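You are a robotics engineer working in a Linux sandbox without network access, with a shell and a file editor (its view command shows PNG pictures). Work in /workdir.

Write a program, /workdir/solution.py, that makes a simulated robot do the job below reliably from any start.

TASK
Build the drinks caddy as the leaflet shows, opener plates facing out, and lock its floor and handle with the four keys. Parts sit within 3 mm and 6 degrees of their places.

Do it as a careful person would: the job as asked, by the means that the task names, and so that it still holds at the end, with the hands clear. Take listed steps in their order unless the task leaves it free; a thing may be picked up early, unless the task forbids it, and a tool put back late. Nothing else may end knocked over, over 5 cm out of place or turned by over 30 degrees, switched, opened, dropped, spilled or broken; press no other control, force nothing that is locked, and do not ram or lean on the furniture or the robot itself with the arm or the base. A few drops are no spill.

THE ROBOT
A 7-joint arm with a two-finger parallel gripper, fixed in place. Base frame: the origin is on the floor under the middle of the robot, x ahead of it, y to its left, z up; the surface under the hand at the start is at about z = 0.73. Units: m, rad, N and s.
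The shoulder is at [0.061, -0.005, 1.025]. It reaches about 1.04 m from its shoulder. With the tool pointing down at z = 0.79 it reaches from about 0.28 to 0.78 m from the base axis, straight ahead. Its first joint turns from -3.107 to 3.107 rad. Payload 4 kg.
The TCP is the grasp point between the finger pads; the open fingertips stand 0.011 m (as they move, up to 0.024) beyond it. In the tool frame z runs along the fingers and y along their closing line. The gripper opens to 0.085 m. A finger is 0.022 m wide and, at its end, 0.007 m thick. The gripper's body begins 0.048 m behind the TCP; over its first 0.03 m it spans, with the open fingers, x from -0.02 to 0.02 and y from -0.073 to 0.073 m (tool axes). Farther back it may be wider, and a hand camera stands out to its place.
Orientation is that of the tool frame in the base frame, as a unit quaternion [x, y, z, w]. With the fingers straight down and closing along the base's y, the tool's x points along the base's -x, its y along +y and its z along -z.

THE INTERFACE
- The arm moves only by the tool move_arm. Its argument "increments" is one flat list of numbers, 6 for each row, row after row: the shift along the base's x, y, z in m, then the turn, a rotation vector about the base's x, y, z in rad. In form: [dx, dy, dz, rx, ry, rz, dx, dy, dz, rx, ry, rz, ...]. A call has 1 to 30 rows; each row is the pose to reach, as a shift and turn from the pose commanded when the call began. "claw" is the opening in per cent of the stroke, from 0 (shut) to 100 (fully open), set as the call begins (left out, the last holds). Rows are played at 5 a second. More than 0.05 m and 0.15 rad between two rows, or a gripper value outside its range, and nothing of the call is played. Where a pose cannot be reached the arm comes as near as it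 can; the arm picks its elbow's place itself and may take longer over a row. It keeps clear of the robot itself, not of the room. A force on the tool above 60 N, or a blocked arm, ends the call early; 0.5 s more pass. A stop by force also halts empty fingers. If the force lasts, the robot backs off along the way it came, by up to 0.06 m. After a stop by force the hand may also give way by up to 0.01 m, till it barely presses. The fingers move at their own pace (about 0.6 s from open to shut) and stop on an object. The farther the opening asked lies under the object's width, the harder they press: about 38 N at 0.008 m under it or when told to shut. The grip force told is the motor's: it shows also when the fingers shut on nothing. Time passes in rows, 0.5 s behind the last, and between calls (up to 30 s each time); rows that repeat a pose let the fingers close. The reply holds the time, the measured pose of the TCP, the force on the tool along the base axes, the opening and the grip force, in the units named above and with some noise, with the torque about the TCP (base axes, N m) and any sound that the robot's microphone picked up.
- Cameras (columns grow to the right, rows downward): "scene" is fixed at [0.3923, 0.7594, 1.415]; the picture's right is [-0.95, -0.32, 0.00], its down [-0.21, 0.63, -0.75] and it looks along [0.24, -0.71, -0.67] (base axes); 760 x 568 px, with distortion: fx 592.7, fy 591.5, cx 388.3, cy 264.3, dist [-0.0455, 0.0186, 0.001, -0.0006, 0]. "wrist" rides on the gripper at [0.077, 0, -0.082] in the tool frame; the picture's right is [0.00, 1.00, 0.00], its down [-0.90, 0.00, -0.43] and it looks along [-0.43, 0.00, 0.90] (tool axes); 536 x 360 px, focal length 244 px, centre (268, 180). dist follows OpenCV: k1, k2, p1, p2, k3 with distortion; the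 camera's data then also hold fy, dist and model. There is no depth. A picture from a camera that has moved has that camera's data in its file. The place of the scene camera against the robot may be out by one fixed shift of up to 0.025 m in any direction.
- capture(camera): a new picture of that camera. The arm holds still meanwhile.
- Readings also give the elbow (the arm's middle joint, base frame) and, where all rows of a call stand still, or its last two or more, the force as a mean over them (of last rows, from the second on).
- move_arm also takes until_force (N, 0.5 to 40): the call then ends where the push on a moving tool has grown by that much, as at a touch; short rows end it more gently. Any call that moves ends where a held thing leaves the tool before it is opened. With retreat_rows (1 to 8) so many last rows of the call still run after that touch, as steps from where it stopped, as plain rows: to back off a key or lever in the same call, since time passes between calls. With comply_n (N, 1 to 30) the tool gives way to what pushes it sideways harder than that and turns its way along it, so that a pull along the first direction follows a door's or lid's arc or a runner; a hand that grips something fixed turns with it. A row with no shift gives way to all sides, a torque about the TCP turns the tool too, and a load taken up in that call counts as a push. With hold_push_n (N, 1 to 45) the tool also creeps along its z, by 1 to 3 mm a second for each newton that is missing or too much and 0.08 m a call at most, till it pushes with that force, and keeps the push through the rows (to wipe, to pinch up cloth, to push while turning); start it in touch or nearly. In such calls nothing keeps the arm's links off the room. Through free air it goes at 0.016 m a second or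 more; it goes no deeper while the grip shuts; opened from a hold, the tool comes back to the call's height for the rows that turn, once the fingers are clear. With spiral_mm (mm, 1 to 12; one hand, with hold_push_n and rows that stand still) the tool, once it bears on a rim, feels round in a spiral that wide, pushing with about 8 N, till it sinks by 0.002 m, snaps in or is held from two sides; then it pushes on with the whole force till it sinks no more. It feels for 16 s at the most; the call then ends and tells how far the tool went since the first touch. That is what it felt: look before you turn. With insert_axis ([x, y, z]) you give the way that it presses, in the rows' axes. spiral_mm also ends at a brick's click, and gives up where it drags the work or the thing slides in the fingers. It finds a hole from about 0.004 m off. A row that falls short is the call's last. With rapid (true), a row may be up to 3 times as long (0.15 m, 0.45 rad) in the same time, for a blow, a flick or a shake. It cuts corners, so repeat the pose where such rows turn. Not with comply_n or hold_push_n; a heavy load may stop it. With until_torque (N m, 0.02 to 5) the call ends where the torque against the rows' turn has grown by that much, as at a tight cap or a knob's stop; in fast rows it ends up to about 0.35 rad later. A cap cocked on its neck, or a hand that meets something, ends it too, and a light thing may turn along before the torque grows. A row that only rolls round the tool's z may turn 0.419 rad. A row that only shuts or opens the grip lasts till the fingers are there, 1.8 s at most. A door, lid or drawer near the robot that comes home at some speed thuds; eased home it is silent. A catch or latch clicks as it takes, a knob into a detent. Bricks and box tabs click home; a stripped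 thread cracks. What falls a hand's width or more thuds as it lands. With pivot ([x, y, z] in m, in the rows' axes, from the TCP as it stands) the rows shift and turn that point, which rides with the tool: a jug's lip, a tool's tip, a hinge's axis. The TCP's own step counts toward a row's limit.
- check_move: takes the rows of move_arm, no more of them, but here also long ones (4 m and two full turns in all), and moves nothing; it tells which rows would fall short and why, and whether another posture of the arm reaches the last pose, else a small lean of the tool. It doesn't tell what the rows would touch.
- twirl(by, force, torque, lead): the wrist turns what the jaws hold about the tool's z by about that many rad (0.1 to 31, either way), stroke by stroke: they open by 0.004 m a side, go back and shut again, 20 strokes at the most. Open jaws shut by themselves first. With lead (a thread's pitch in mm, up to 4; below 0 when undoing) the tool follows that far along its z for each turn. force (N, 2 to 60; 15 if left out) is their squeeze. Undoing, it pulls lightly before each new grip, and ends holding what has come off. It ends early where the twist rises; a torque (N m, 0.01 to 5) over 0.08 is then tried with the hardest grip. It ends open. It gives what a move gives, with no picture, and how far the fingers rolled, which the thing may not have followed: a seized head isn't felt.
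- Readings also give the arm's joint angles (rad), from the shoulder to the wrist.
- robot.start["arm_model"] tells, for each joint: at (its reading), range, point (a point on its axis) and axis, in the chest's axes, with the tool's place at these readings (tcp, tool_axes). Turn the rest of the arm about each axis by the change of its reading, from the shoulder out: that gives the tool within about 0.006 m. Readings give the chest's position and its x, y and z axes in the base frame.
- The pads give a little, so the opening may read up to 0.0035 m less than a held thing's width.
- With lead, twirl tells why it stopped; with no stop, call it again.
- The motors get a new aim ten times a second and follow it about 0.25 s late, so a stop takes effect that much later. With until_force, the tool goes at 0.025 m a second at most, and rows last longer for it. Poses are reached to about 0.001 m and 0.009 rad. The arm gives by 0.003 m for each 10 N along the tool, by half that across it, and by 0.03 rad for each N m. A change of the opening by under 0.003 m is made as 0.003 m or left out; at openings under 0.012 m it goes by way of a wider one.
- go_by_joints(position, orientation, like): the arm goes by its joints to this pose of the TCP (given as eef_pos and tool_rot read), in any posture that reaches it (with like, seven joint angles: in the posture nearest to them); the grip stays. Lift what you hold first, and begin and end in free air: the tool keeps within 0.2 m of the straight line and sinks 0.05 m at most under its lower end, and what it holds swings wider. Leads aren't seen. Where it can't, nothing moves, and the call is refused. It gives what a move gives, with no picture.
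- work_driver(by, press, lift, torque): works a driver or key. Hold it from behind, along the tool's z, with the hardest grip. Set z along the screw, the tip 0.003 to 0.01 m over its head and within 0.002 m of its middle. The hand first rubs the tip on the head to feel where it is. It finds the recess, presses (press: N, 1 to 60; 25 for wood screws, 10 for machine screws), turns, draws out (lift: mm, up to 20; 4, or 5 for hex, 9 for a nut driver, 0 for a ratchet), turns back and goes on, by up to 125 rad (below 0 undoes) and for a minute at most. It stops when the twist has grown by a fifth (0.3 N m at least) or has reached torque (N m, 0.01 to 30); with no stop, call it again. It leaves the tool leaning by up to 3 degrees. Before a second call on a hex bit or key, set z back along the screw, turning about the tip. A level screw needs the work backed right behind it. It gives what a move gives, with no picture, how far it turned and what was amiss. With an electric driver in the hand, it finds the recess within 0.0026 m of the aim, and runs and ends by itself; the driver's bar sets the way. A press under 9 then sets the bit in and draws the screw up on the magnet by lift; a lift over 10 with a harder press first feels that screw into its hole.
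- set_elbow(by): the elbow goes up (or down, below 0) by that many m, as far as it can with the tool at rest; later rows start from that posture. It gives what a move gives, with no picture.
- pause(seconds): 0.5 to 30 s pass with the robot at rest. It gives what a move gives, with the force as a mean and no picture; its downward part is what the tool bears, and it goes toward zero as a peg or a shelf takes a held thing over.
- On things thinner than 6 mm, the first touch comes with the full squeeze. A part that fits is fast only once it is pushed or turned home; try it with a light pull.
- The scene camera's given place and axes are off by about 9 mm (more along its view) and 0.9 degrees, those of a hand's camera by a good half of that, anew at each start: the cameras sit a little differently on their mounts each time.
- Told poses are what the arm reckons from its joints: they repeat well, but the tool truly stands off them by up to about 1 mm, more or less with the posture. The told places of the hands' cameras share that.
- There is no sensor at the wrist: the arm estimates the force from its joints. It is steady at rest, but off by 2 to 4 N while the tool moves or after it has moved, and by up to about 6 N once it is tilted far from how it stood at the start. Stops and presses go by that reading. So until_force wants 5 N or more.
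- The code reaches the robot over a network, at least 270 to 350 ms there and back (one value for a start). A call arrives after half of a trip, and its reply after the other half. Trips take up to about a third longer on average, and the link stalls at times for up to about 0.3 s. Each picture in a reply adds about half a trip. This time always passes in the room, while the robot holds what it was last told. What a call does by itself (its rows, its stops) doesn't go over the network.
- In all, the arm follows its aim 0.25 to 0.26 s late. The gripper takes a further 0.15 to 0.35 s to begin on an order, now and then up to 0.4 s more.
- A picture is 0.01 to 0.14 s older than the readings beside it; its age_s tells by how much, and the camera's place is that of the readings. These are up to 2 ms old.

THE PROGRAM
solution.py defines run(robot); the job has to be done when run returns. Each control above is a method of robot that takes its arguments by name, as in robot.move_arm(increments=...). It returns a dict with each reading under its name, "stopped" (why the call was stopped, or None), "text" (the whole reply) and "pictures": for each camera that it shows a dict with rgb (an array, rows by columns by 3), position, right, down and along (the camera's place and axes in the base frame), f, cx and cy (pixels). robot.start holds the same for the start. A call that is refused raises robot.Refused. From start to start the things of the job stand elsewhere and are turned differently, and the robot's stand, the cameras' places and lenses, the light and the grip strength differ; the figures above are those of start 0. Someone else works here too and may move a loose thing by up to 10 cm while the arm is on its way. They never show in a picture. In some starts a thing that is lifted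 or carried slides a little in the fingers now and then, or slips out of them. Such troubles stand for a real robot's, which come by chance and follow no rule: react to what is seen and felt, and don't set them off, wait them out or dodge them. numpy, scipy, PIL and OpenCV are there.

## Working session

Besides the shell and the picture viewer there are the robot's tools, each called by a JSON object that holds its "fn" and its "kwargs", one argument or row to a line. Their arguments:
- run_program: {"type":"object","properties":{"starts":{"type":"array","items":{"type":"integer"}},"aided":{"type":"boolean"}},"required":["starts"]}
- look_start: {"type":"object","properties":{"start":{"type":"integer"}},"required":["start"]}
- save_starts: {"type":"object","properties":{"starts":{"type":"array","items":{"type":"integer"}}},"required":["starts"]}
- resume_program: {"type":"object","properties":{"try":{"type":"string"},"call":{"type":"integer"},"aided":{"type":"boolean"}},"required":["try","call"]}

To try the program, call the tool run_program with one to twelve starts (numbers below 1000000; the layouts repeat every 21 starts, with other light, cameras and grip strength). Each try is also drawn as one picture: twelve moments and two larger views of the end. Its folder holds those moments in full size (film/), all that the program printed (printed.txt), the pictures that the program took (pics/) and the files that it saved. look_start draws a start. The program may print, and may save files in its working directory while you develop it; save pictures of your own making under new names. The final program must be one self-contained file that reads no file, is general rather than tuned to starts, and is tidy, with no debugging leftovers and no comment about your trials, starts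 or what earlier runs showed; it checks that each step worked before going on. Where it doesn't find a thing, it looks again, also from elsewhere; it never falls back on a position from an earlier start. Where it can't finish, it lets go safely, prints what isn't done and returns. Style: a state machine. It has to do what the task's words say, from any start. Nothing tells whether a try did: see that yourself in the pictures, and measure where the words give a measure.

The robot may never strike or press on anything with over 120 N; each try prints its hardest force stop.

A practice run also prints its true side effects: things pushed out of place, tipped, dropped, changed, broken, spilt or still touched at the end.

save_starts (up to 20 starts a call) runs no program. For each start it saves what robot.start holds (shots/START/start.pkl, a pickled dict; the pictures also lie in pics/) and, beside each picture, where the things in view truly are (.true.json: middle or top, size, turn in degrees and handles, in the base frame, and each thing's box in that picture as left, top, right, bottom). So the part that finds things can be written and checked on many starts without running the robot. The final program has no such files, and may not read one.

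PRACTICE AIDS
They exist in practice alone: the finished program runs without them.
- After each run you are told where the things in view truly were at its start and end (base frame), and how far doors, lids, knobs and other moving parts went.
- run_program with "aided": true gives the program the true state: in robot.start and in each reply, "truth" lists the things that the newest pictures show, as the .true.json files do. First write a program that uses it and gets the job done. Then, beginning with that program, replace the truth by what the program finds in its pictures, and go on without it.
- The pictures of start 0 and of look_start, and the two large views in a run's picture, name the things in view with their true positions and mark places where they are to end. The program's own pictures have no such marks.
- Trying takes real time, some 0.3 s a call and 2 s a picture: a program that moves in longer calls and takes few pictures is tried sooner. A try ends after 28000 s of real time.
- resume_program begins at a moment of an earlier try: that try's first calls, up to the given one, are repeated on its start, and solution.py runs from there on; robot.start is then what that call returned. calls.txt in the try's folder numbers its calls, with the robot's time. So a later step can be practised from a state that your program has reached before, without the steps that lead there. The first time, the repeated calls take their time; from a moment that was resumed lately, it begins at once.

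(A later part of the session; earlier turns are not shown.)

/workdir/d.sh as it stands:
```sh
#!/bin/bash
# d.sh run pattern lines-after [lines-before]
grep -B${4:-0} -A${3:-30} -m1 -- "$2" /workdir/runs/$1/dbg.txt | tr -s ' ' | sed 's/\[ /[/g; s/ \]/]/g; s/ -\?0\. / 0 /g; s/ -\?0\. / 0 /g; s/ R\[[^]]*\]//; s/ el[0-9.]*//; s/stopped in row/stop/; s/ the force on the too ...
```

View /workdir/runs/024_start142/film.png

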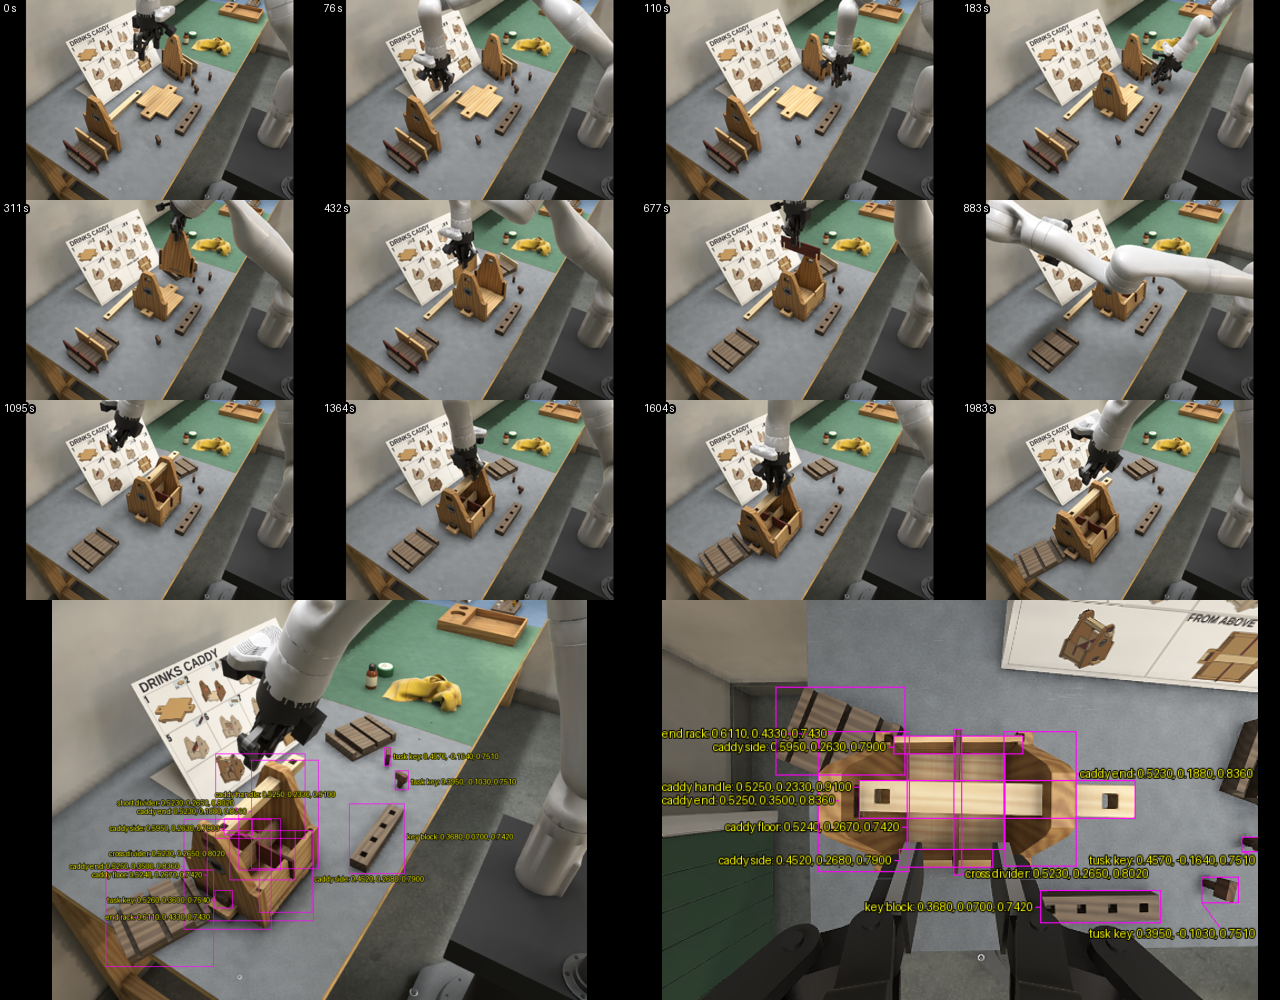

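```bash
cd /workdir; grep -A26 -m1 "CRASH" runs/024_start142/dbg.txt | tail -12; grep -A26 -m1 "CRASH" runs/024_start145/dbg.txt | tail -12;  W=200 ./d.sh 024_start142 "trouble in carry" 12 22
```

```text
    ~~~~~~~~~~~~~~~^^^^^^^^^^^^^^^^^^^^^^^^^^^^^^^^^^^^^^^^^^^^^^
  File "solution.py", line 801, in travel
    self.swing_to(target)
    ~~~~~~~~~~~~~^^^^^^^^
  File "solution.py", line 829, in swing_to
    self._note(self.robot.go_by_joints(
               ~~~~~~~~~~~~~~~~~~~~~~~^
        position=target[:3, 3].tolist(), orientation=Rotation.from_matrix(target[:3, :3]).as_quat().tolist(),
        ^^^^^^^^^^^^^^^^^^^^^^^^^^^^^^^^^^^^^^^^^^^^^^^^^^^^^^^^^^^^^^^^^^^^^^^^^^^^^^^^^^^^^^^^^^^^^^^^^^^^^
        like=[float(bearing), 0.6, 0.0, 1.3, 0.0, 1.1, float(twist)]))
        ^^^^^^^^^^^^^^^^^^^^^^^^^^^^^^^^^^^^^^^^^^^^^^^^^^^^^^^^^^^^^
  File "solution.py", line 2129, in f
    ~~~~~~~~~~~~~~~^^^^^^^^^^^^^^^^^^^^^^^^^^^^^^^^^^^^^^^^^^^^^^
  File "solution.py", line 801, in travel
    self.swing_to(target)
    ~~~~~~~~~~~~~^^^^^^^^
  File "solution.py", line 829, in swing_to
    self._note(self.robot.go_by_joints(
               ~~~~~~~~~~~~~~~~~~~~~~~^
        position=target[:3, 3].tolist(), orientation=Rotation.from_matrix(target[:3, :3]).as_quat().tolist(),
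        ^^^^^^^^^^^^^^^^^^^^^^^^^^^^^^^^^^^^^^^^^^^^^^^^^^^^^^^^^^^^^^^^^^^^^^^^^^^^^^^^^^^^^^^^^^^^^^^^^^^^^
        like=[float(bearing), 0.6, 0.0, 1.3, 0.0, 1.1, float(twist)]))
        ^^^^^^^^^^^^^^^^^^^^^^^^^^^^^^^^^^^^^^^^^^^^^^^^^^^^^^^^^^^^^
  File "solution.py", line 2129, in f
[330] 713s m1 [0. 0 0 0 0 0.] c18 -> [0.5442, 0.0399, 0.8309] F[-0.2, -0.3, 1.7] w14.8 
[331] 714s m4 [0. 0 40. 0 0 -0.] -> [0.5435, 0.04, 0.8683] F[0.1, 0.2, -0.9] w14.8 
check
[332] picture 84
refit floor x7 score 0.8 n947 off [-0.2 0.0 -0.1 0 -0.0 0.1]
seated 0.9 0.9 166 [-0.5 -0.2 -0.2 0.1 -0.2 0.1]
choose
== short divider: short divider at [0.535, -0.271, 0.738] merit 8.7 grip [0. -16.1 60.1] z [-0. -0.1 -0.9]
[333] 717s m3 [-0.6 -0.1 119.6 -0.1 0 0.0] -> [0.5434, 0.0391, 0.9877] F[0.2, -1.6, 0.3] w14.8 
[334] 719s m1 [0. 0 0 0 0 0.] c28 -> [0.5433, 0.0394, 0.9872] F[0.4, -1.6, 0.6] w24.0 
[335] 722s m8 [6.7 -316.9 0 -1.6 -8.7 -18.7] -> [0.5503, -0.2757, 0.9878] F[0.0, 1.0, -0.7] w24.0 
[336] 723s m4 [-0.0 -0.5 -149.5 0.1 0.0 -0.1] -> [0.5497, -0.278, 0.8376] F[0.3, -0.5, 2.4] w24.0 
[337] picture 85
refit short divider x1 score 0.9 n138 off [2.8 1. -0.7 0 0 0.1]
[338] 725s m1 [0.2 3.2 0.1 0 0 -0.] -> [0.5498, -0.2742, 0.8387] F[1.0, -0.7, 1.9] w24.0 
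take
[339] 727s m8 [0. 0 -40. 0 0 0.] u12 -> [0.5502, -0.2747, 0.798] F[-0.2, 0.0, 1.8] w24.0 
[340] 729s m1 [0. 0 0 0 0 0.] c0 -> [0.5504, -0.2744, 0.7984] F[0.1, 0.4, 1.9] w6.0 
lift
[341] 731s m3 [0. 0 35. 0 0 0.] -> [0.5501, -0.2748, 0.8336] F[0.1, -0.6, -0.7] w6.0 
carry
[342] 733s m7 [0.0 -0.2 208.6 0.0 0.0 0.0] -> [0.5495, -0.2736, 1.0023] F[-0.6, 0.1, -0.1] w6.0 
!! trouble in carry : the arm did not get to its pose (None)
recover
[343] 734s m1 [0. 0 0 0 0 0.] c0 -> [0.5496, -0.2735, 1.0016] F[-0.6, 0.1, 0.0] w6.0 
[344] 738s m17 [0.6 -1.2 -168.7 0.1 0.0 0.1] -> [0.5502, -0.2742, 0.8327] F[-0.3, 0.3, 1.1] w6.0 
search
[345] 741s m8 [0.0 0.4 211.0 -0.0 -0.0 -0.] -> [0.5502, -0.2735, 1.0091] F[-1.0, -0.1, -0.8] w6.0 
[346] 742s m2 [0. 0 35.3 0 0 -0.] -> [0.5512, -0.272, 1.0182] F[-1.6, 0.2, -0.4] w6.0 
[347] 743s m1 [0. 0 26.2 0 0 -0.] -> [0.5508, -0.2713, 1.0307] F[-1.5, 0.3, -0.8] w6.0 
!! CRASH Traceback (most recent call last):
File "solution.py", line 2178, in g
try: r=f(self)
~^^^^^^
File "solution.py", line 1796, in search
```

```bash
cd /workdir; grep -E "Refused|refus" runs/024_start14[25]/dbg.txt | cut -c1-300; sed -n '/\[330\]/,$p' runs/024_start142/dbg.txt | grep -v "^  *[~^]\|File \|self\.\|try: r" | tr -s ' ' | sed 's/ T\[[^]]*\]//; s/ R\[[^]]*\]//; s/\[ /[/g' | cut -c1-150 | sed -n 20,90p; sed -n 342,347p runs/024_start142/calls.txt | cut -c1-400
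```

```text
runs/024_start142/dbg.txt:    raise Refused(got["refused"])
runs/024_start142/dbg.txt:Refused: it found no way there; nothing moved
runs/024_start142/dbg.txt:    raise Refused(got["refused"])
runs/024_start142/dbg.txt:Refused: it found no way there; nothing moved
runs/024_start145/dbg.txt:    raise Refused(got["refused"])
runs/024_start145/dbg.txt:Refused: it found no way there; nothing moved
 [341] 731s move 3 [0. 0. 35. 0. 0. 0.] -> [0.5501, -0.2748, 0.8336] F[0.1, -0.6, -0.7] w6.0 el1.17 
 carry
 [342] 733s move 7 [0.01 -0.26 208.67 0.01 0.03 0.02] -> [0.5495, -0.2736, 1.0023] F[-0.6, 0.1, -0.1] w6.0 el1.25 
!! trouble in carry : the arm did not get to its pose (None)
 recover
 [343] 734s move 1 [0. 0. 0. 0. 0. 0.] c0 -> [0.5496, -0.2735, 1.0016] F[-0.6, 0.1, 0.0] w6.0 el1.25 
 [344] 738s move 17 [0.6 -1.2 -168.7 0.12 0.09 0.12] -> [0.5502, -0.2742, 0.8327] F[-0.3, 0.3, 1.1] w6.0 el1.17 
 search
 [345] 741s move 8 [0.07 0.42 211.09 -0.09 -0.06 -0. ] -> [0.5502, -0.2735, 1.0091] F[-1.0, -0.1, -0.8] w6.0 el1.26 
 [346] 742s move 2 [0. 0. 35.32 -0. -0. -0. ] -> [0.5512, -0.272, 1.0182] F[-1.6, 0.2, -0.4] w6.0 el1.26 
 [347] 743s move 1 [0. 0. 26.22 -0. -0. -0. ] -> [0.5508, -0.2713, 1.0307] F[-1.5, 0.3, -0.8] w6.0 el1.27 
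!! CRASH Traceback (most recent call last):
 position=target[:3, 3].tolist(), orientation=Rotation.from_matrix(target[:3, :3]).as_quat().tolist(),
 like=[float(bearing), 0.6, 0.0, 1.3, 0.0, 1.1, float(twist)]))
 r=getattr(s.r,n)(**k); NCALL[0]+=1
Refused: it found no way there; nothing moved

 recover
 [348] 744s move 1 [0. 0. 0. 0. 0. 0.] c0 -> [0.5508, -0.2711, 1.0312] F[-1.5, 0.3, -0.8] w6.0 el1.27 
 [349] 746s move 2 [0.4 -0.7 -12.5 0.4 0.27 0.02] -> [0.5512, -0.2711, 1.0184] F[0.6, 0.6, 0.7] w6.0 el1.26 
 search
 [350] 747s move 1 [0. 0.63 26.16 -0.01 -0.08 0. ] -> [0.5506, -0.2702, 1.0276] F[-0.1, 0.1, 0.1] w6.0 el1.26 
!! CRASH Traceback (most recent call last):
 position=target[:3, 3].tolist(), orientation=Rotation.from_matrix(target[:3, :3]).as_quat().tolist(),
 like=[float(bearing), 0.6, 0.0, 1.3, 0.0, 1.1, float(twist)]))
 r=getattr(s.r,n)(**k); NCALL[0]+=1
Refused: it found no way there; nothing moved

 recover
 [351] 748s move 1 [0. 0. 0. 0. 0. 0.] c0 -> [0.5506, -0.2701, 1.0274] F[-0.1, 0.0, 0.1] w6.0 el1.26 
 [352] 749s move 1 [0.6 -0.9 -9.2 0.08 -0.13 0.12] -> [0.5516, -0.2712, 1.018] F[-1.3, 0.3, 1.9] w6.0 el1.26 
 search
 [353] 750s move 1 [0.28 -0.07 26.14 -0. -0. 0. ] -> [0.5516, -0.2695, 1.0359] F[-1.6, 0.2, 1.3] w6.0 el1.26 
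 [354] 754s move 15 [-106.44 421.2 0. -2.87 -16.1 21.04] -> [0.4449, 0.1515, 1.0359] F[1.4, -1.3, 1.1] w6.0 el1.20 
 [355] 756s move 1 [0. -0. 0. 0. 0. -0.] -> [0.445, 0.1514, 1.0358] F[1.5, -1.2, 1.0] w6.0 el1.20 
 [356] picture 86
 [357] 757s move 1 [-0.88 1.24 0. -0.48 -0.23 0.14] -> [0.4444, 0.1525, 1.0356] F[1.3, -1.7, 1.2] w6.0 el1.20 
 [358] 760s move 11 [0.88 -321.24 0. 0.48 0.23 -0.14] -> [0.4448, -0.169, 1.0353] F[1.9, 1.2, 1.2] w6.0 el1.36 
 [359] 761s move 1 [0. 0. 0. 0. 0. 0.] -> [0.445, -0.1684, 1.035] F[2.1, 1.2, 1.3] w6.0 el1.36 
 [360] picture 87
 [361] 763s move 1 [-1.01 1.73 0. -0.5 -0.32 -0.07] -> [0.444, -0.167, 1.0357] F[2.0, 0.0, 0.8] w6.0 el1.36 
 [362] 765s move 7 [181.01 -1.73 0. 0.5 0.32 0.07] -> [0.6257, -0.1685, 1.0352] F[0.3, 0.4, 1.2] w6.0 el1.30 
 [363] 766s move 1 [0. 0. 0. 0. 0. 0.] -> [0.6254, -0.1683, 1.0355] F[0.4, 0.3, 1.1] w6.0 el1.30 
 [364] picture 88
 [365] 768s move 1 [-0.49 1.81 0. -0.56 -0.49 -0.07] -> [0.6251, -0.1673, 1.0356] F[1.1, 0.7, 0.9] w6.0 el1.30 
 [366] 771s move 11 [0.49 318.19 0. 0.56 0.49 0.07] -> [0.6251, 0.1518, 1.0358] F[1.1, -0.1, 0.6] w6.0 el1.25 
 [367] 772s move 1 [0. 0. 0. 0. 0. 0.] -> [0.625, 0.1514, 1.0358] F[1.2, 0.1, 0.7] w6.0 el1.25 
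 [368] picture 89
 [369] 774s move 1 [-0.82 1.11 0. -0.57 -0.48 -0.11] -> [0.6245, 0.1523, 1.0356] F[1.2, 0.2, 0.4] w6.0 el1.25 
 [370] 777s move 11 [-39.18 298.89 0. 0.57 0.48 0.11] -> [0.5853, 0.4515, 1.0357] F[0.7, -0.7, -0.2] w6.0 el1.19 
 [371] 778s move 1 [0. -0. 0. 0. 0. 0.] -> [0.5851, 0.4517, 1.0354] F[0.7, -0.9, -0.1] w6.0 el1.19 
 [372] picture 90
 [373] 780s move 1 [-0.5 1.46 0. -0.69 -0.43 -0.24] -> [0.5844, 0.4531, 1.0355] F[1.3, -0.6, 0.6] w6.0 el1.19 
 [374] 782s move 6 [-159.5 18.54 0. 0.69 0.43 0.24] -> [0.4247, 0.4709, 1.0353] F[0.4, 0.4, 2.0] w6.0 el1.18 
 [375] 783s move 1 [0. 0. 0. 0. 0. 0.] -> [0.4251, 0.471, 1.0353] F[0.5, 0.4, 1.9] w6.0 el1.19 
 [376] picture 91
 list_things
 stock []
 reseat
 [377] picture 92
 slid? 0.94 0.98 [1.56 0.15 7.97 -0.05 0.5 -0.04]
 refit_hold short divider x1 score 0.94 n84 off [0.01 -0. 0.01 -0. 0.01 0.02]
 [378] 789s move 8 [5.88 5.07 -222.41 0.01 16.65 0.02] -> [0.4316, 0.4762, 0.8139] F[-0.1, 0.9, 0.5] w6.0 el1.10 
 [379] 792s move 30 [0. 0. -41.8 0. 0. 0. ] u7 -> [0.4315, 0.4762, 0.7903] F[-0.6, 0.9, 2.6] w6.0 el1.08 stopped in row 8: the force on the tool chang
 [380] 793s move 1 [0. 0. 0. 0. 0. 0.] c18 -> [0.4315, 0.4763, 0.7903] F[-0.5, 1.2, 2.2] w14.8 el1.08 
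 [381] picture 93
 refit short divider x1 score 0.94 n150 off [-0.43 0.8 -0.28 -0. -0. 0.09]
 [382] 795s move 1 [0. 0. 0. 0. 0. 0.] c0 -> [0.4315, 0.4763, 0.7903] F[-0.5, 1.2, 2.2] w6.0 el1.08 
 lift
342 732.8 s move_arm
343 733.9 s move_arm
344 738.3 s move_arm
345 740.6 s move_arm
346 741.7 s move_arm
347 742.8 s move_arm
```

```bash
cd /workdir; W=220 ./d.sh 024_start142 "== handle: " 75 0
```

```text
== handle: handle at [0.523, -0.037, 0.902] merit 8.4 grip [45.8 0 28.6] z [0.1 0 -0.9]
[487] 1030s m1 [-0.5 -1.2 21.9 -0.0 0.0 -0.0] -> [0.5175, -0.0811, 0.9912] F[4.6, -1.6, -0.9] w35.2 
[488] 1032s m1 [0. 0 0 0 0 0.] c45 -> [0.5176, -0.0811, 0.9911] F[4.7, -1.7, -1.0] w38.0 
[489] 1034s m5 [6.6 90.0 -0.0 -34.7 1.6 0.6] -> [0.5246, 0.008, 0.9913] F[1.6, -1.3, 0.9] w38.0 
[490] 1035s m1 [0.0 0.1 -20.0 0.0 -0.0 -0.0] -> [0.5248, 0.0087, 0.9707] F[1.1, -1.5, 2.2] w38.0 
[491] picture 121
refit floor x9 score 0.8 n780 off [1.7 0.4 0.6 -0.0 0 0.0]
refit handle x1 score 0.9 n164 off [-0.2 1.1 -1.1 0 0 -0.3]
[492] 1037s m1 [-0.9 -0.2 0.1 0 0 0.] -> [0.5241, 0.0079, 0.9711] F[1.9, -1.2, 1.9] w38.0 
take
[493] 1039s m8 [0. 0 -40. 0 0 0.] u12 -> [0.524, 0.0081, 0.9308] F[0.3, 0.6, 2.5] w38.0 
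[494] 1041s m1 [0. 0 0 0 0 0.] c0 -> [0.524, 0.0081, 0.9312] F[0.2, 0.5, 2.6] w26.0 
align
[495] picture 122
slid? 0.6 0.8 [0.3 -0.0 3.3 -0.0 -1.2 0.0]
refit_hold handle x1 score 0.8 n139 off [0.3 -0.0 3.3 -0.0 -1.2 0.0]
hole 0.8 143 [0.6 0.6 -1.1 -0.0 -0.2 -0.4]
[496] 1044s m2 [0.5 30.8 3.6 1.3 -0.0 -0.4] -> [0.5243, 0.0386, 0.934] F[1.2, -2.4, -1.5] w26.0 
[497] 1045s m1 [-0.2 0.1 0.1 0 0 -0.] -> [0.5242, 0.0389, 0.9341] F[0.8, -2.7, -2.4] w26.0 
[498] picture 123
slid? 0.9 0.9 [-0.0 -0.0 0.4 0 0.6 0.0]
refit_hold handle x1 score 0.9 n169 off [0. -0.0 0.0 0 0.0 0.0]
hole 0.7 304 [6.5 0.2 -0.9 -0.1 -0.0 0.1]
[499] 1046s m1 [0.6 6.5 0.2 -0.0 0.0 0.3] -> [0.5253, 0.0455, 0.9338] F[1.5, -2.6, -2.0] w26.0 
[500] 1047s m1 [-0.1 -0.0 0.1 0 0 -0.] -> [0.5253, 0.0453, 0.9338] F[1.6, -2.5, -1.6] w26.0 
[501] picture 124
slid? 0.9 0.9 [-0.0 -0.0 0.4 0 0.7 0.0]
refit_hold handle x1 score 0.9 n169 off [0. -0.0 0.0 0 0.0 0.0]
hole 0.7 307 [6.2 0 -0.9 -0.1 -0.0 0.5]
[502] 1049s m1 [0.9 6.3 0.3 -0.0 0.0 0.5] -> [0.5262, 0.0524, 0.9345] F[1.2, -2.9, -3.5] w26.0 
[503] 1050s m1 [-0.1 -0.2 -0.2 0 0 -0.] -> [0.5263, 0.0521, 0.9343] F[1.3, -3.0, -3.1] w26.0 
[504] picture 125
slid? 0.9 0.9 [-0.0 -0.0 0.6 0 0.7 0.0]
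refit_hold handle x1 score 0.9 n170 off [-0. -0.0 0.0 0 0.0 0.]
hole 0.7 305 [6.6 0.6 -1.0 -0.0 0.6 0.6]
enter_hole
[505] 1058s m30 [0.3 8.8 -0.1 0 0 0.] u10 -> [0.5264, 0.0599, 0.9342] F[1.8, -2.3, -3.5] w26.0 
[506] 1064s m30 [0.0 5.6 0.4 0.0 0.0 -0.0] u10 -> [0.5263, 0.0661, 0.9342] F[2.3, -3.1, -2.4] w26.0 
[507] 1070s m25 [0.0 3.7 -0.1 -0.0 0.0 0.0] u10 -> [0.5262, 0.0695, 0.9339] F[2.6, -2.3, -1.9] w26.0 
[508] picture 126
slid? 0.9 0.8 [0.6 -0.1 -1.1 0 3.8 -0.1]
refit_hold handle x1 score 0.9 n140 off [0.0 -0.0 0.0 0 0.0 -0.0]
hole 0.3 318 [11.1 0.2 0.4 0.0 -2.6 0.1]
!! trouble in enter_hole : the caddy is not where it was
recover
[509] 1072s m1 [0. 0 0 0 0 0.] c0 -> [0.5261, 0.0698, 0.9339] F[2.6, -1.9, -2.2] w26.0 
[510] 1074s m1 [0. 0 0 0 0 0.] c41 -> [0.5263, 0.0698, 0.9336] F[2.6, -0.2, 1.4] w35.2 
[511] 1076s m5 [0. 0 40. 0 0 -0.] -> [0.5265, 0.0704, 0.9758] F[1.9, -1.1, 0.0] w35.2 
search
[512] 1078s m2 [0.0 0.4 69.7 -0.0 -0.0 0.0] -> [0.5264, 0.0705, 1.0459] F[2.1, -0.9, 0.2] w35.2 
[513] 1079s m1 [0. 0 0 0 0 0.] c35 -> [0.5264, 0.0704, 1.0455] F[2.1, -0.9, 0.2] w30.0 
[514] 1083s m13 [-81.3 79.5 -0.4 10.9 -11.1 -87.4] -> [0.4454, 0.1499, 1.0448] F[3.3, -0.6, 2.2] w30.0 
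[515] picture 127
[516] 1087s m8 [-0.0 -319.9 0.1 -0.0 0.0 0.0] -> [0.4449, -0.1691, 1.0453] F[2.2, 0.9, 1.8] w30.0 
[517] 1089s m1 [0.0 -0.2 -0.4 0 0.0 0.] -> [0.4446, -0.1705, 1.0444] F[2.4, 1.3, 2.1] w30.0 
[518] picture 128
[519] 1091s m5 [180.1 0.1 0 -0.0 0.0 -0.0] -> [0.6245, -0.1695, 1.045] F[0.9, -1.3, -0.1] w30.0 
[520] 1092s m1 [0.2 -0.1 -0.1 0 -0.0 -0.] -> [0.6257, -0.1706, 1.0442] F[0.5, -1.0, -0.1] w30.0 
[521] picture 129
[522] 1095s m8 [-0.1 320.1 0.0 -0.0 -0.0 -0.0] -> [0.6252, 0.1494, 1.0448] F[0.4, 0.1, 1.5] w30.0 
[523] picture 130
[524] 1098s m7 [-40.0 300.1 -0.1 0.0 -0.0 0.0] -> [0.5858, 0.4502, 1.0444] F[1.8, -1.4, 2.4] w30.0 
[525] picture 131
[526] 1101s m4 [-160.1 19.9 0 0.0 -0.0 0.0] -> [0.4249, 0.4701, 1.0441] F[1.7, -0.8, 1.1] w30.0 
[527] picture 132
list_things
try key 0.6 [0.4 -0.1 0.7] [0. 0 1.]
try key 0.6 [0.3 -0.1 0.7] [0. 0 1.]
try key 0.3 [0.4 -0.2 0.7] [0. 1. 0.]
try key 0.4 [0.4 -0.1 0.7] [0. 1. 0.]
try key 0.4 [0.4 -0.1 0.7] [0. 0 -1.]
try key 0.3 [0.4 -0.1 0.7] [0. 0 -1.]
try key 0.6 [0.3 -0.1 0.7] [0. 0 1.]
try key 0.3 [0.6 -0.5 0.7] [0. 0 1.]
try key 0.3 [0.6 -0.4 0.7] [0. 1. 0.]
try key 0.3 [0.6 -0.5 0.7] [0. 1. 0.]
```

```bash
cd /workdir/dev; cat show.py | head -40; python show.py 024_start142 121 122 123 125 126b 133; cd ..; W=200 ./d.sh 024_start142 "== handle's first" 100 0 | grep -v "try key" | cut -c1-140 | tail -62
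```

```text
from lib import *
def entries(run):
    L=pickle.load(open(f"/workdir/runs/{run}"+'/log.pkl','rb')) if '/' not in run else pickle.load(open(run,'rb'))
    for x in L: x['picture']['rgb']=cv2.imdecode(x['picture']['rgb'],1)
    return L
def view_of(x):
    ln=Lens(); ln.mount=x['mount']; ln.zoom=x.get('zoom',1); return View(x['picture'],x['opening'],ln)
def things_of(x,key='after'): return [Thing(k,p) for k,p,b in x.get(key) or x['things']]
if __name__=='__main__':
    run=sys.argv[1]; L=entries(run+'/' if 0 else run); ims=[]; sc=2 if len(sys.argv)<=6 else 1
    for a in sys.argv[2:]:
        x=L[int(a.rstrip('rb'))]; v=view_of(x)
        ims.append(draw(v,[] if a[-1]=='r' else things_of(x,'things' if a[-1]=='b' else 'after'),sc=sc))
    sheet(ims)
list_things
stock []
reseat
[446] 949s m13 [24.1 -157.5 -0.5 13.3 -15.0 82.2] -> [0.4498, 0.3125, 1.0439] F[2.6, 0.3, -0.2] w26.0 
[447] picture 108
slid? 0.9 0.9 [1.9 0.0 3.3 0 0.4 0.0]
refit_hold handle x1 score 0.9 n201 off [-0.1 -0.0 0.1 0 -0.2 0.0]
[448] 952s m9 [-0.0 0.1 -255.0 0.1 -0.0 0.0] -> [0.4495, 0.3136, 0.7881] F[3.8, -0.4, 0.6] w26.0 
[449] 957s m30 [0. 0 -41.8 0 0 0.] u7 -> [0.4501, 0.3131, 0.7562] F[4.7, -0.7, 1.6] w26.0 stop 21: force
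[450] 959s m1 [0. 0 0 0 0 0.] c41 -> [0.4501, 0.3132, 0.7562] F[4.5, -0.6, 1.5] w35.2 
[451] picture 109
refit handle x1 score 0.8 n257 off [-1.0 0.1 -0.9 0 0.0 0.1]
[452] 961s m1 [0. 0 0 0 0 0.] c0 -> [0.4501, 0.3132, 0.7563] F[4.5, -0.5, 1.4] w26.0 
lift
[453] 962s m3 [0. 0 35. 0 0 0.] -> [0.4493, 0.3119, 0.791] F[4.0, -0.1, -0.5] w26.0 
carry
[454] 965s m8 [-0.5 -0.8 224.0 -0.0 0.0 0.1] -> [0.4492, 0.312, 1.0155] F[3.8, -1.1, -3.2] w26.0 
[455] 970s m18 [58.8 -531.1 -0.1 -1.9 0.2 3.4] -> [0.5073, -0.2191, 1.0147] F[2.0, -0.2, -0.8] w26.0 
[456] picture 110
slid? 0.9 0.9 [2.2 0.0 4.2 -0.0 0.5 0.0]
refit_hold handle x1 score 0.9 n200 off [-0.1 0.1 0.2 -0.0 -0.3 0.0]
[457] 972s m3 [0.1 0.0 -79.6 0.3 -0.0 0.0] -> [0.5088, -0.2193, 0.9353] F[2.8, -2.3, 0.9] w26.0 
align
[458] picture 111
slid? 0.9 0.9 [1.8 -0.0 3.4 -0.0 0.7 0.0]
refit_hold handle x1 score 0.9 n200 off [0.0 0.0 0.0 -0.0 -0.0 -0.]
hole 0.8 202 [0.1 -2.3 -0.0 -0.0 -0.0 0.3]
[459] 974s m1 [4.0 14.9 -0.4 0.0 -0.0 0.4] -> [0.5125, -0.2039, 0.9353] F[4.1, -2.5, 0.2] w26.0 
[460] 975s m1 [-0.7 -0.0 0.0 0 0 -0.] -> [0.511, -0.2038, 0.9347] F[5.4, -1.7, 0.0] w26.0 
[461] picture 112
slid? 0.9 0.9 [1.3 -0.0 2.8 -0.0 0.7 0.0]
refit_hold handle x1 score 0.9 n200 off [0.0 0.0 0.0 -0.0 -0.0 -0.0]
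hole 0.8 223 [0.5 -0.0 -0.1 -0.0 -0.4 -0.0]
[462] 977s m1 [1.3 0.3 -0.0 0 0 -0.] -> [0.5129, -0.2039, 0.9349] F[4.7, -1.4, -0.4] w26.0 
[463] picture 113
slid? 0.9 0.9 [1.9 -0.0 3.5 -0.0 0.8 0.0]
refit_hold handle x1 score 0.9 n201 off [0.0 0.0 0.0 -0.0 0 -0.0]
hole 0.9 223 [0.1 -0.0 -0.2 -0.0 -0.5 -0.0]
[464] 978s m1 [-0.0 0.1 0.0 0 0 -0.] -> [0.5128, -0.2039, 0.935] F[4.7, -1.5, -0.5] w26.0 
enter_hole
[465] 985s m30 [0.5 8.7 -0.4 0 0 0.] u10 -> [0.5134, -0.1949, 0.9346] F[3.8, -2.3, 0.5] w26.0 
[466] 992s m30 [0.2 5.5 0.2 0.0 -0.0 -0.0] u10 -> [0.5136, -0.1897, 0.9343] F[2.6, -2.1, 0.1] w26.0 
[467] 998s m25 [0.1 3.7 -0.3 -0.0 -0.0 -0.0] u10 -> [0.5133, -0.1853, 0.9348] F[3.7, -0.8, -1.4] w26.0 
[468] picture 114
slid? 0.9 0.9 [0.4 -0.1 6.0 0 2.2 -0.0]
refit_hold handle x1 score 0.9 n167 off [-0.1 -0.0 0.1 0 -0.2 -0.0]
hole 0.8 245 [-0.3 -1.0 -0.4 0 -0.3 0.3]
gone 15.4 lean -1.0
thread
[469] 1002s m13 [1.1 24.9 -0.8 0 0 -0.] u12 -> [0.5147, -0.1606, 0.9334] F[4.8, -1.5, -1.6] w26.0 
[470] picture 115
slid? 0.8 0.9 [2.0 -0.1 5.2 0 0.9 -0.0]
refit_hold handle x1 score 0.8 n123 off [-0. 0.0 0.0 0 -0.0 0.0]
hole 0.9 298 [0.2 0.0 -1.1 -0.2 1.5 -0.2]
short 87.8
[471] 1004s m1 [0.4 -0.8 0.3 0 0 0.] -> [0.515, -0.1615, 0.9339] F[4.5, -1.2, -2.4] w26.0 
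[472] 1008s m13 [1.2 24.9 -0.8 0 0 -0.] u12 -> [0.5166, -0.1366, 0.9334] F[3.8, -2.0, -1.3] w26.0 
[473] picture 116
slid? 0.8 0.8 [2.9 -0.1 1.7 -0.0 -0.2 -0.0]
refit_hold handle x1 score 0.8 n139 off [0.0 0.0 0.0 0 -0.0 -0.0]
hole 0.9 306 [-0.5 0.0 -1.0 -0.1 1.6 -0.0]
short 63.7
```

View /workdir/pics/a.png

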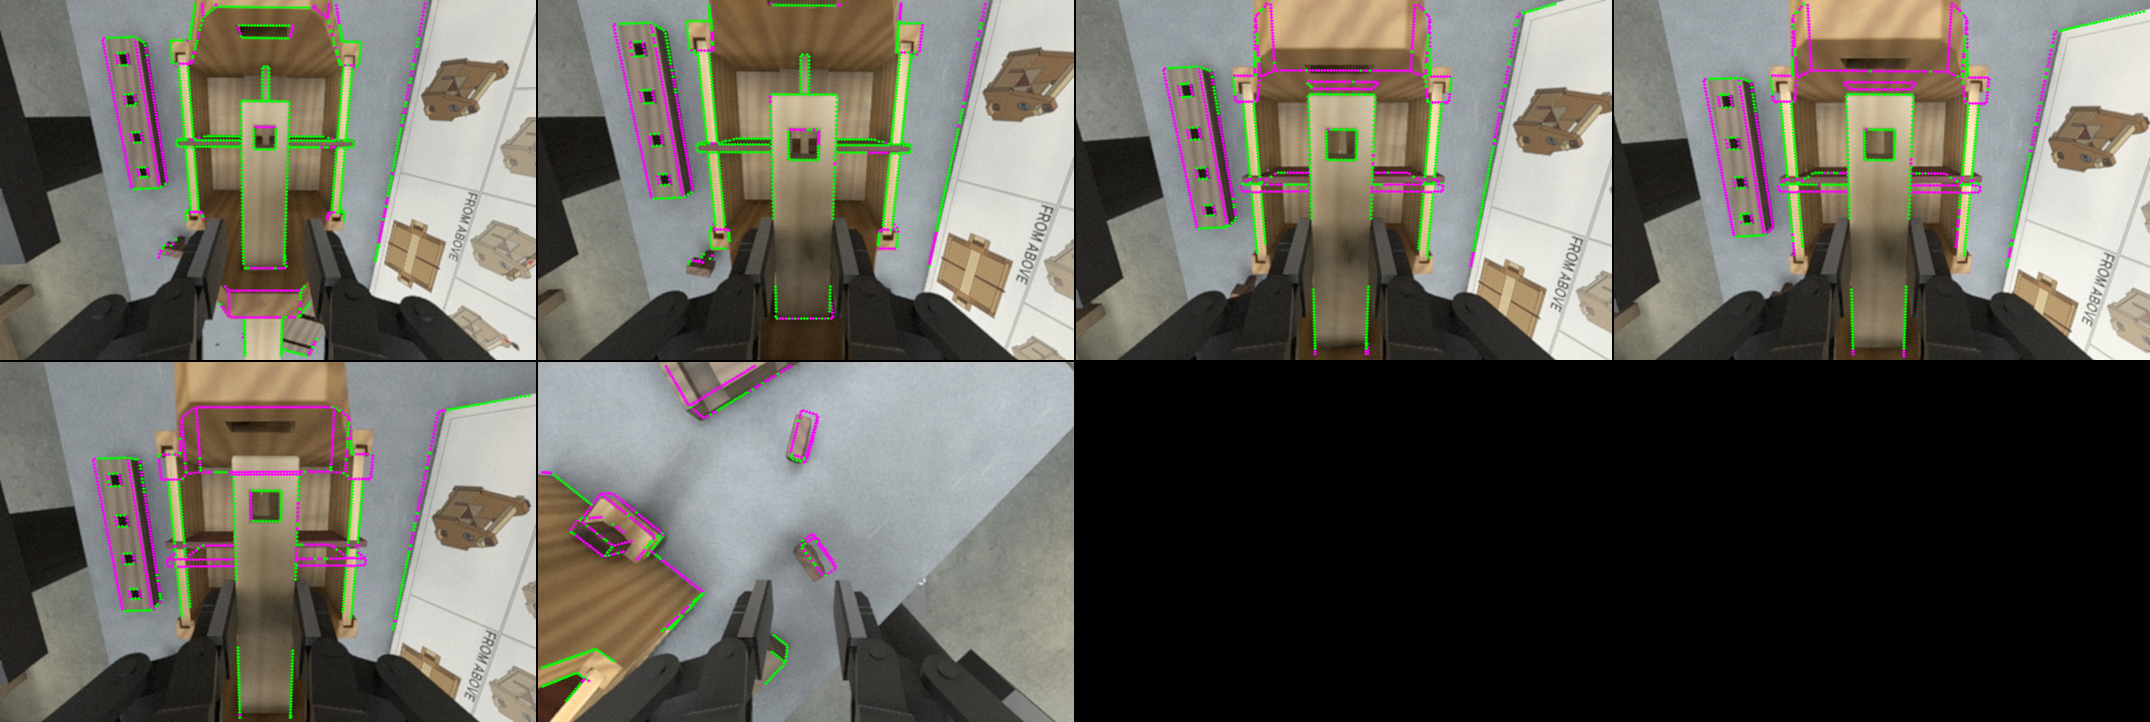

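```bash
cd /workdir; W=150 ./d.sh 024_start144 "== handle: " 100 12 | grep -v "try key\|^slid" | cut -c1-130 | head -95
```

```text
hole 0.9 234 [0.0 0.0 -0.7 0.0 0.5 0.0]
short -0.5
[291] 589s m1 [-0.1 -0.8 0.2 0 0 -0.] -> [0.5131, 0.1488, 0.9309] F[-1.6, -0.5, -2.4] w26.0 
[292] 590s m2 [-0.1 -3.3 -1.5 2.1 -0.0 -0.0] -> [0.5132, 0.1448, 0.9294] F[-0.1, 0.7, -1.6] w26.0 
release
[293] 592s m1 [0. 0 0 0 0 0.] c41 -> [0.5131, 0.1447, 0.9308] F[-1.1, 0.1, 0.2] w35.2 
[294] 593s m4 [0. 0 40. 0 0 -0.] -> [0.5125, 0.1445, 0.9706] F[0.2, 0.6, -1.3] w35.2 
check
[295] picture 75
refit floor x9 score 0.8 n619 off [1.8 0.1 -0.1 -0.0 0.0 0.2]
seated 0.8 0.8 221 [-0.8 -0.3 -0.9 -0.7 0.2 -0.2]
choose
== handle: handle at [0.514, 0.189, 0.902] merit 8.6 grip [45.8 0 28.6] z [0.1 0 -0.9]
[296] 595s m1 [0.2 -0.8 21.3 -0.0 -0.0 0.] -> [0.5129, 0.1442, 0.9913] F[0.0, -0.5, -0.1] w35.2 
[297] 596s m1 [0. 0 0 0 0 0.] c45 -> [0.513, 0.1441, 0.9914] F[0.0, -0.5, 0.1] w38.0 
[298] 598s m5 [2.1 91.2 -0.0 -34.1 0.8 0.2] -> [0.5152, 0.2343, 0.9912] F[-1.1, -0.8, 0.8] w38.0 
[299] 599s m1 [-0.0 0.2 -20.0 0.0 0.0 0.0] -> [0.5151, 0.2354, 0.9719] F[-2.6, -1.2, 1.4] w38.0 
[300] picture 76
refit floor x9 score 0.8 n722 off [0.9 0.0 0.2 -0.0 0.0 -0.0]
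refit handle x1 score 0.8 n171 off [-0.2 -0.0 -0.0 0 0 -0.2]
[301] 601s m1 [0.2 -0.3 -0.2 0 0 -0.] -> [0.5149, 0.2354, 0.9708] F[-2.5, -1.4, 1.7] w38.0 
take
[302] 604s m8 [0. 0 -40. 0 0 0.] u12 -> [0.516, 0.235, 0.9313] F[-2.8, 0.5, 3.0] w38.0 
[303] 605s m1 [0. 0 0 0 0 0.] c0 -> [0.5159, 0.2351, 0.9316] F[-3.0, 0.9, 3.4] w26.0 
align
[304] picture 77
refit_hold handle x1 score 0.8 n125 off [0.1 0.0 0.0 0 -0.0 0.0]
hole 0.9 141 [0.3 0.1 -0.3 0.0 0.0 -0.0]
[305] 607s m2 [-0.0 30.4 0.8 0.0 -0.0 -0.0] -> [0.5156, 0.2653, 0.9314] F[0.7, -1.0, 0.6] w26.0 
[306] 608s m1 [0.1 0.1 0.2 0 0 0.] -> [0.5156, 0.2652, 0.9316] F[0.8, -0.9, 0.3] w26.0 
[307] picture 78
refit_hold handle x1 score 0.9 n153 off [-0.2 -0.2 3.0 -0.0 -0.9 0.1]
hole 0.8 297 [-0.2 -0.2 -0.4 0.0 0.1 0.0]
[308] 609s m1 [0.2 -0.1 3. 0.9 -0.0 0.0] -> [0.5154, 0.2652, 0.9346] F[0.8, 0.1, -3.6] w26.0 
[309] 610s m1 [0.0 -0.2 -0.5 0 0 -0.] -> [0.5154, 0.2655, 0.9346] F[0.5, 0.2, -2.6] w26.0 
[310] picture 79
refit_hold handle x1 score 0.9 n152 off [-0.0 0.0 -0.0 0 0 -0.0]
hole 0.9 284 [-0.5 0.1 -0.4 0.0 0.2 -0.0]
[311] 612s m1 [-0.1 -0.5 0.1 0 0 -0.] -> [0.5161, 0.2645, 0.9344] F[1.0, -0.5, -0.9] w26.0 
enter_hole
[312] 619s m30 [0.3 8.8 -0.1 0 0 -0.] u10 -> [0.5158, 0.2736, 0.9347] F[-0.9, -0.9, -0.2] w26.0 
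[313] 626s m30 [0.1 5.4 0.3 -0.0 0.0 -0.] u10 -> [0.5158, 0.2785, 0.9349] F[-0.2, -0.1, -1.3] w26.0 
[314] 631s m25 [0.1 3.8 -0.3 -0.0 -0.0 0.0] u10 -> [0.5162, 0.2822, 0.9345] F[-0.1, -2.3, 0.2] w26.0 
[315] picture 80
refit_hold handle x1 score 0.8 n129 off [-0.0 -0.0 -0.0 0 0.0 -0.1]
hole 0.8 289 [-0.0 0.0 -0.0 0.0 4.2 0.0]
gone -0.5 lean 13.4
!! retry the handle does not go in
[316] 634s m4 [-0.4 -17.8 0 -0.0 0.0 0.0] -> [0.5158, 0.2648, 0.9346] F[-1.1, 1.0, -0.3] w26.0 
align
[317] picture 81
refit_hold handle x1 score 0.9 n152 off [0.0 0.0 -0.0 0 0.0 -0.0]
hole 0.9 285 [0.3 0.0 -0.4 0.0 0.2 0.1]
[318] 635s m1 [-0.1 0.3 0.0 0 0 0.] -> [0.5159, 0.265, 0.9346] F[-1.0, 1.2, 0.2] w26.0 
enter_hole
[319] 642s m30 [0.3 8.8 -0.1 0 0 -0.] u10 -> [0.5159, 0.2743, 0.9348] F[-2.7, -0.2, -1.6] w26.0 
[320] 649s m30 [0.0 5.3 0.3 0 -0.0 0.0] u10 -> [0.5159, 0.2788, 0.935] F[-0.3, 0.4, -0.3] w26.0 
[321] 655s m25 [0.0 3.8 -0.3 0.0 -0.0 -0.0] u10 -> [0.5162, 0.2827, 0.9347] F[-1.9, -1.3, 1.0] w26.0 
[322] picture 82
refit_hold handle x1 score 0.9 n127 off [-0.0 -0.0 -0.0 0 0.0 -0.0]
hole 0.8 289 [0.1 0.0 0.0 0.0 4.1 0.0]
gone -0.1 lean 13.1
!! retry the handle does not go in
[323] 657s m4 [-0.4 -17.9 -0.0 0.0 -0.0 -0.0] -> [0.5156, 0.2652, 0.9347] F[-1.7, 1.1, -0.3] w26.0 
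align
[324] picture 83
refit_hold handle x1 score 0.9 n152 off [0.0 0.0 -0.0 0 0.0 -0.0]
hole 0.8 286 [0.4 0.2 -0.5 0.0 0.2 -0.0]
[325] 658s m1 [0.1 0.5 -1.1 0 0 0.] -> [0.5157, 0.2655, 0.934] F[-1.8, 1.2, 1.5] w26.0 
enter_hole
[326] 665s m30 [0.3 8.8 -0.1 0 0 0.] u10 -> [0.5162, 0.2745, 0.9326] F[-2.5, -1.5, -2.6] w26.0 
[327] 672s m30 [-0.0 5.4 0.7 -0.0 0.0 -0.0] u10 -> [0.5161, 0.2807, 0.9326] F[-2.2, -1.4, -3.0] w26.0 
[328] 678s m25 [0.0 3.4 0.0 -0.0 -0.0 0.0] u10 -> [0.5161, 0.2833, 0.9328] F[-1.2, -2.0, -2.2] w26.0 
[329] picture 84
refit_hold handle x1 score 0.8 n126 off [0.0 0 -0.0 0 0 -0.0]
hole 0.8 272 [1.2 -0.7 -0.2 0.0 2.3 -0.1]
gone 5.5 lean 7.5
!! retry the handle does not go in
[330] 680s m4 [-0.3 -17.9 0.2 -0.0 -0.0 0.0] -> [0.5156, 0.2662, 0.933] F[-1.1, 3.2, -6.3] w26.0 
align
[331] picture 85
refit_hold handle x1 score 0.8 n149 off [0.0 -0.0 -0.0 0 0.0 -0.0]
hole 0.8 266 [1.8 0.3 0.4 0.0 -3.1 0.0]
[332] 682s m1 [0.3 2.7 2.0 0 0 -0.] -> [0.5158, 0.2683, 0.933] F[-1.9, 1.9, -8.2] w26.0 
[333] picture 86
refit_hold handle x1 score 0.8 n150 off [0.0 -0.0 -0.0 0 0.0 -0.0]
hole 0.8 242 [-0.1 -0.2 0.2 0.0 -2.3 -0.2]
[334] 683s m1 [-0.1 -0.0 0.4 -0.2 0.1 -0.5] -> [0.5158, 0.2692, 0.9334] F[-1.1, 1.4, -9.4] w26.0 
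[335] 684s m1 [-0.1 -0.0 -0.1 0 0 -0.] -> [0.5156, 0.2679, 0.9334] F[-0.3, -0.6, -9.1] w26.0 
[336] picture 87
refit_hold handle x1 score 0.8 n149 off [0.0 -0.0 -0.0 0 0.0 -0.0]
hole 0.7 242 [-4.1 0.0 0.1 0.1 -1.2 -0.4]
[337] 686s m1 [-0.1 -4.1 0.1 0 0 0.] -> [0.5154, 0.2643, 0.9331] F[-0.8, -0.3, -9.0] w26.0 
[338] picture 88
refit_hold handle x1 score 0.8 n150 off [0.0 0 -0.0 0 0.0 -0.0]
```

```bash
cd /workdir; for d in runs/02[1-4]_*; do echo "$(basename $d) $(grep -A24 -m1 '== handle: ' $d/dbg.txt | grep -E 'refit handle|slid\?|refit_hold' | head -3 | tr -s ' ' | sed 's/refit_hold handle x1 score//; s/refit handle x1 score//; s/ -\?0\. / 0 /g' | sed -E 's/([0-9]\.[0-9])[0-9]( |\])/\1\2/g' | cut -c1-70 | tr '\n' '|' | cut -c1-160)"; done
```

```text
021_start105 
021_start106   0.9 n166 off [-0.8 -0.3 -0.8 0 0. 0.0]| slid? 0.7 0.9 [ 0.6 -0.0 1.5 0 0.0 -0.1]|  0.9 n127 off [ 0.6 -0.0 1.5 0 0.0 -0.1]|
021_start107 
021_start108 
021_start109 
021_start110 
021_start111 
021_start112   0.9 n170 off [ 0.1 0.3 0.0 0 -0. -0.2]| slid? 0.9 0.9 [ 0.2 -0.0 0.8 0 0.6 0.0]|  0.9 n135 off [ 0.1 -0.0 0.0 0 -0.0 0 ]|
021_start113 
021_start114 
021_start115 
021_start116 
022_start117   0.9 n168 off [-0.5 0.5 -0.0 0 -0. -0.2]| slid? 0.9 0.9 [ 0.0 -0.1 -0.2 0 -0.9 -0.1 ]|  0.9 n128 off [ 0.1 -0.1 0.0 0 -0.0 -0.1]|
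022_start118 
022_start119 
022_start120 
022_start121   0.9 n164 off [-0.3 0.3 -0.3 0 -0. -0.2]| slid? 0.8 0.9 [ 0.8 -0.0 -0.4 0 0.4 0.0]|  0.8 n118 off [ 0.3 -0.0 0.0 0 -0.0 0.0]|
022_start122   0.9 n161 off [-0.5 0.1 0.0 0 -0. -0.4]| slid? 0.9 0.9 [-0.6 -0.4 -1.5 -0.0 -3.8 -0.1]|  0.9 n139 off [-0.0 -0.3 -0.0 -0.0 0 -0.2]|
022_start123   0.9 n170 off [-0.2 0.6 -0.3 0 -0. -0.3]| slid? 0.9 0.9 [-0.0 -0.0 0.5 0 0.0 0.0]|  0.9 n139 off [-0.0 -0.0 0.0 0 -0.0 0.0]|
022_start124   0.9 n164 off [-1.3 -0.2 -0.3 0 -0. -1.2]| slid? 0.9 0.9 [ 0.0 -0.1 0.6 0 -0.9 -0.0]|  0.9 n120 off [ 0.1 -0.0 0.0 0 -0.0 -0.0]|
022_start126 
022_start127   0.9 n171 off [-0.4 0.1 -0.6 0 0. -0.0]| slid? 0.8 0.8 [ 0.1 0.1 1.5 0 -0.3 0.1]|  0.8 n131 off [ 0.0 0.1 0.0 0 -0.0 0.1 ]|
023_start128   0.9 n168 off [-0.7 0.3 -0.5 0 -0. -0.3]| slid? 0.9 0.9 [-0.0 -0.1 1.2 0 -0.2 0.0]|  0.9 n125 off [ 0.0 -0.1 0.0 0 -0.0 0.0]|
023_start129   0.9 n172 off [-0.0 0.1 -0.4 0 -0. 0.0]| slid? 0.9 0.9 [-0.5 0 1.4 0 0.4 0.0]|  0.9 n131 off [-0.1 -0.0 0.0 0 0.0 -0.0]|
023_start130   0.9 n172 off [-0.8 -0.3 -0.2 0 -0. -0.1]| slid? 0.8 0.8 [0.4 0.0 0.8 0 0.6 0.1]|  0.8 n127 off [ 0.2 0.0 0.0 0 -0.0 0.1 ]|
023_start131   0.9 n173 off [-0.1 -0.0 -0.0 0 -0. 0.3]| slid? 0.9 0.9 [-0.0 -0.0 0.4 0 1.7 0.0]|  0.9 n125 off [-0.0 -0.0 -0.0 0 0.0 0.0]|
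023_start132 
023_start133   0.9 n165 off [-0.8 0.3 -0.2 0 -0. 0.0]| slid? 0.7 0.9 [-0.8 -0.0 0.7 0 -0.3 -0.0]|  0.9 n134 off [-0.8 -0.0 0.7 0 -0.3 -0.0]|
023_start134   0.9 n162 off [-1.6 0.0 -0.3 0 -0. 0.0]| slid? 0.9 0.9 [-0.1 -0.1 1.9 0 -0. -0.0]|  0.9 n128 off [ 0.0 -0.2 0.0 0 -0.0 -0.1]|
023_start135 
023_start136   0.9 n161 off [ 0.0 -0.3 -0.4 0 -0. 0.3]| slid? 0.8 0.8 [ 0.0 -0.0 1.2 0 0.2 0.0]|  0.8 n128 off [ 0.0 0 0.0 0 -0.0 0.0]|
023_start137   0.9 n168 off [-0.1 0.5 0.0 0 -0. -0.0]| slid? 0.9 0.9 [ 0.2 -0.1 1.6 0 0.1 -0.0]|  0.9 n129 off [ 0.1 -0.1 0.0 0 -0.0 -0.0]|
024_start138   0.9 n160 off [ 0.2 -0.0 -0.7 0 0. -0.1]| slid? 0.8 0.9 [ 0.4 -0.1 1.8 0 -0.1 -0.1]|  0.8 n117 off [ 0.2 -0.1 0.0 -0.0 -0.0 -0.1]|
024_start139   0.9 n160 off [-0.2 -0.6 -0.3 0 0. -0.0]| slid? 0.9 0.9 [-0.0 0.1 -1.8 0 -3.8 0.1 ]|  0.9 n127 off [ 0.0 0.1 0.0 0 -0.0 0.1]|
024_start140   0.9 n166 off [-0.8 0.0 0 0. 0 -0.1]| slid? 0.9 0.9 [-0.1 -0.0 0.6 0 -0.5 -0.0]|  0.9 n119 off [ 0.0 -0.1 0.0 0 -0.0 -0.0]|
024_start141   0.9 n169 off [-1.7 0.3 -0.1 0 -0. -0.2 ]| slid? 0.9 0.9 [-0.6 -0.0 1.8 0 0.4 -0.0]|  0.9 n129 off [-0.2 -0.0 0 -0. 0.0 -0.0]|
024_start142   0.9 n164 off [-0.2 1.1 -1.1 0 0. -0.3]| slid? 0.6 0.8 [ 0.3 -0.0 3.3 -0.0 -1.2 0.0]|  0.8 n139 off [ 0.3 -0.0 3.3 -0.0 -1.2 0.0]|
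024_start143   0.9 n164 off [-0.4 0.2 -0.0 0 -0. -0.3 ]| slid? 0.8 0.9 [-0.4 0.0 0.7 0 -1.8 0.0]|  0.8 n150 off [ 0.1 -0.0 0.0 0 -0.0 0 ]|
024_start144   0.8 n171 off [-0.2 -0.0 -0.0 0 -0. -0.2]| slid? 0.8 0.8 [ 0.1 0.1 -0.9 0 -3.3 0.0]|  0.8 n125 off [ 0.1 0.0 0.0 0 -0.0 0.0]|
024_start145   0.9 n162 off [-0.0 0.0 -0.3 0 -0. 0.4]| slid? 0.9 0.9 [ 0.1 -0.1 0.1 -0.0 -1.2 -0.1]|  0.9 n118 off [ 0.1 -0.2 0.0 -0.0 -0.0 -0.1]|
024_start147 
024_start148 
```

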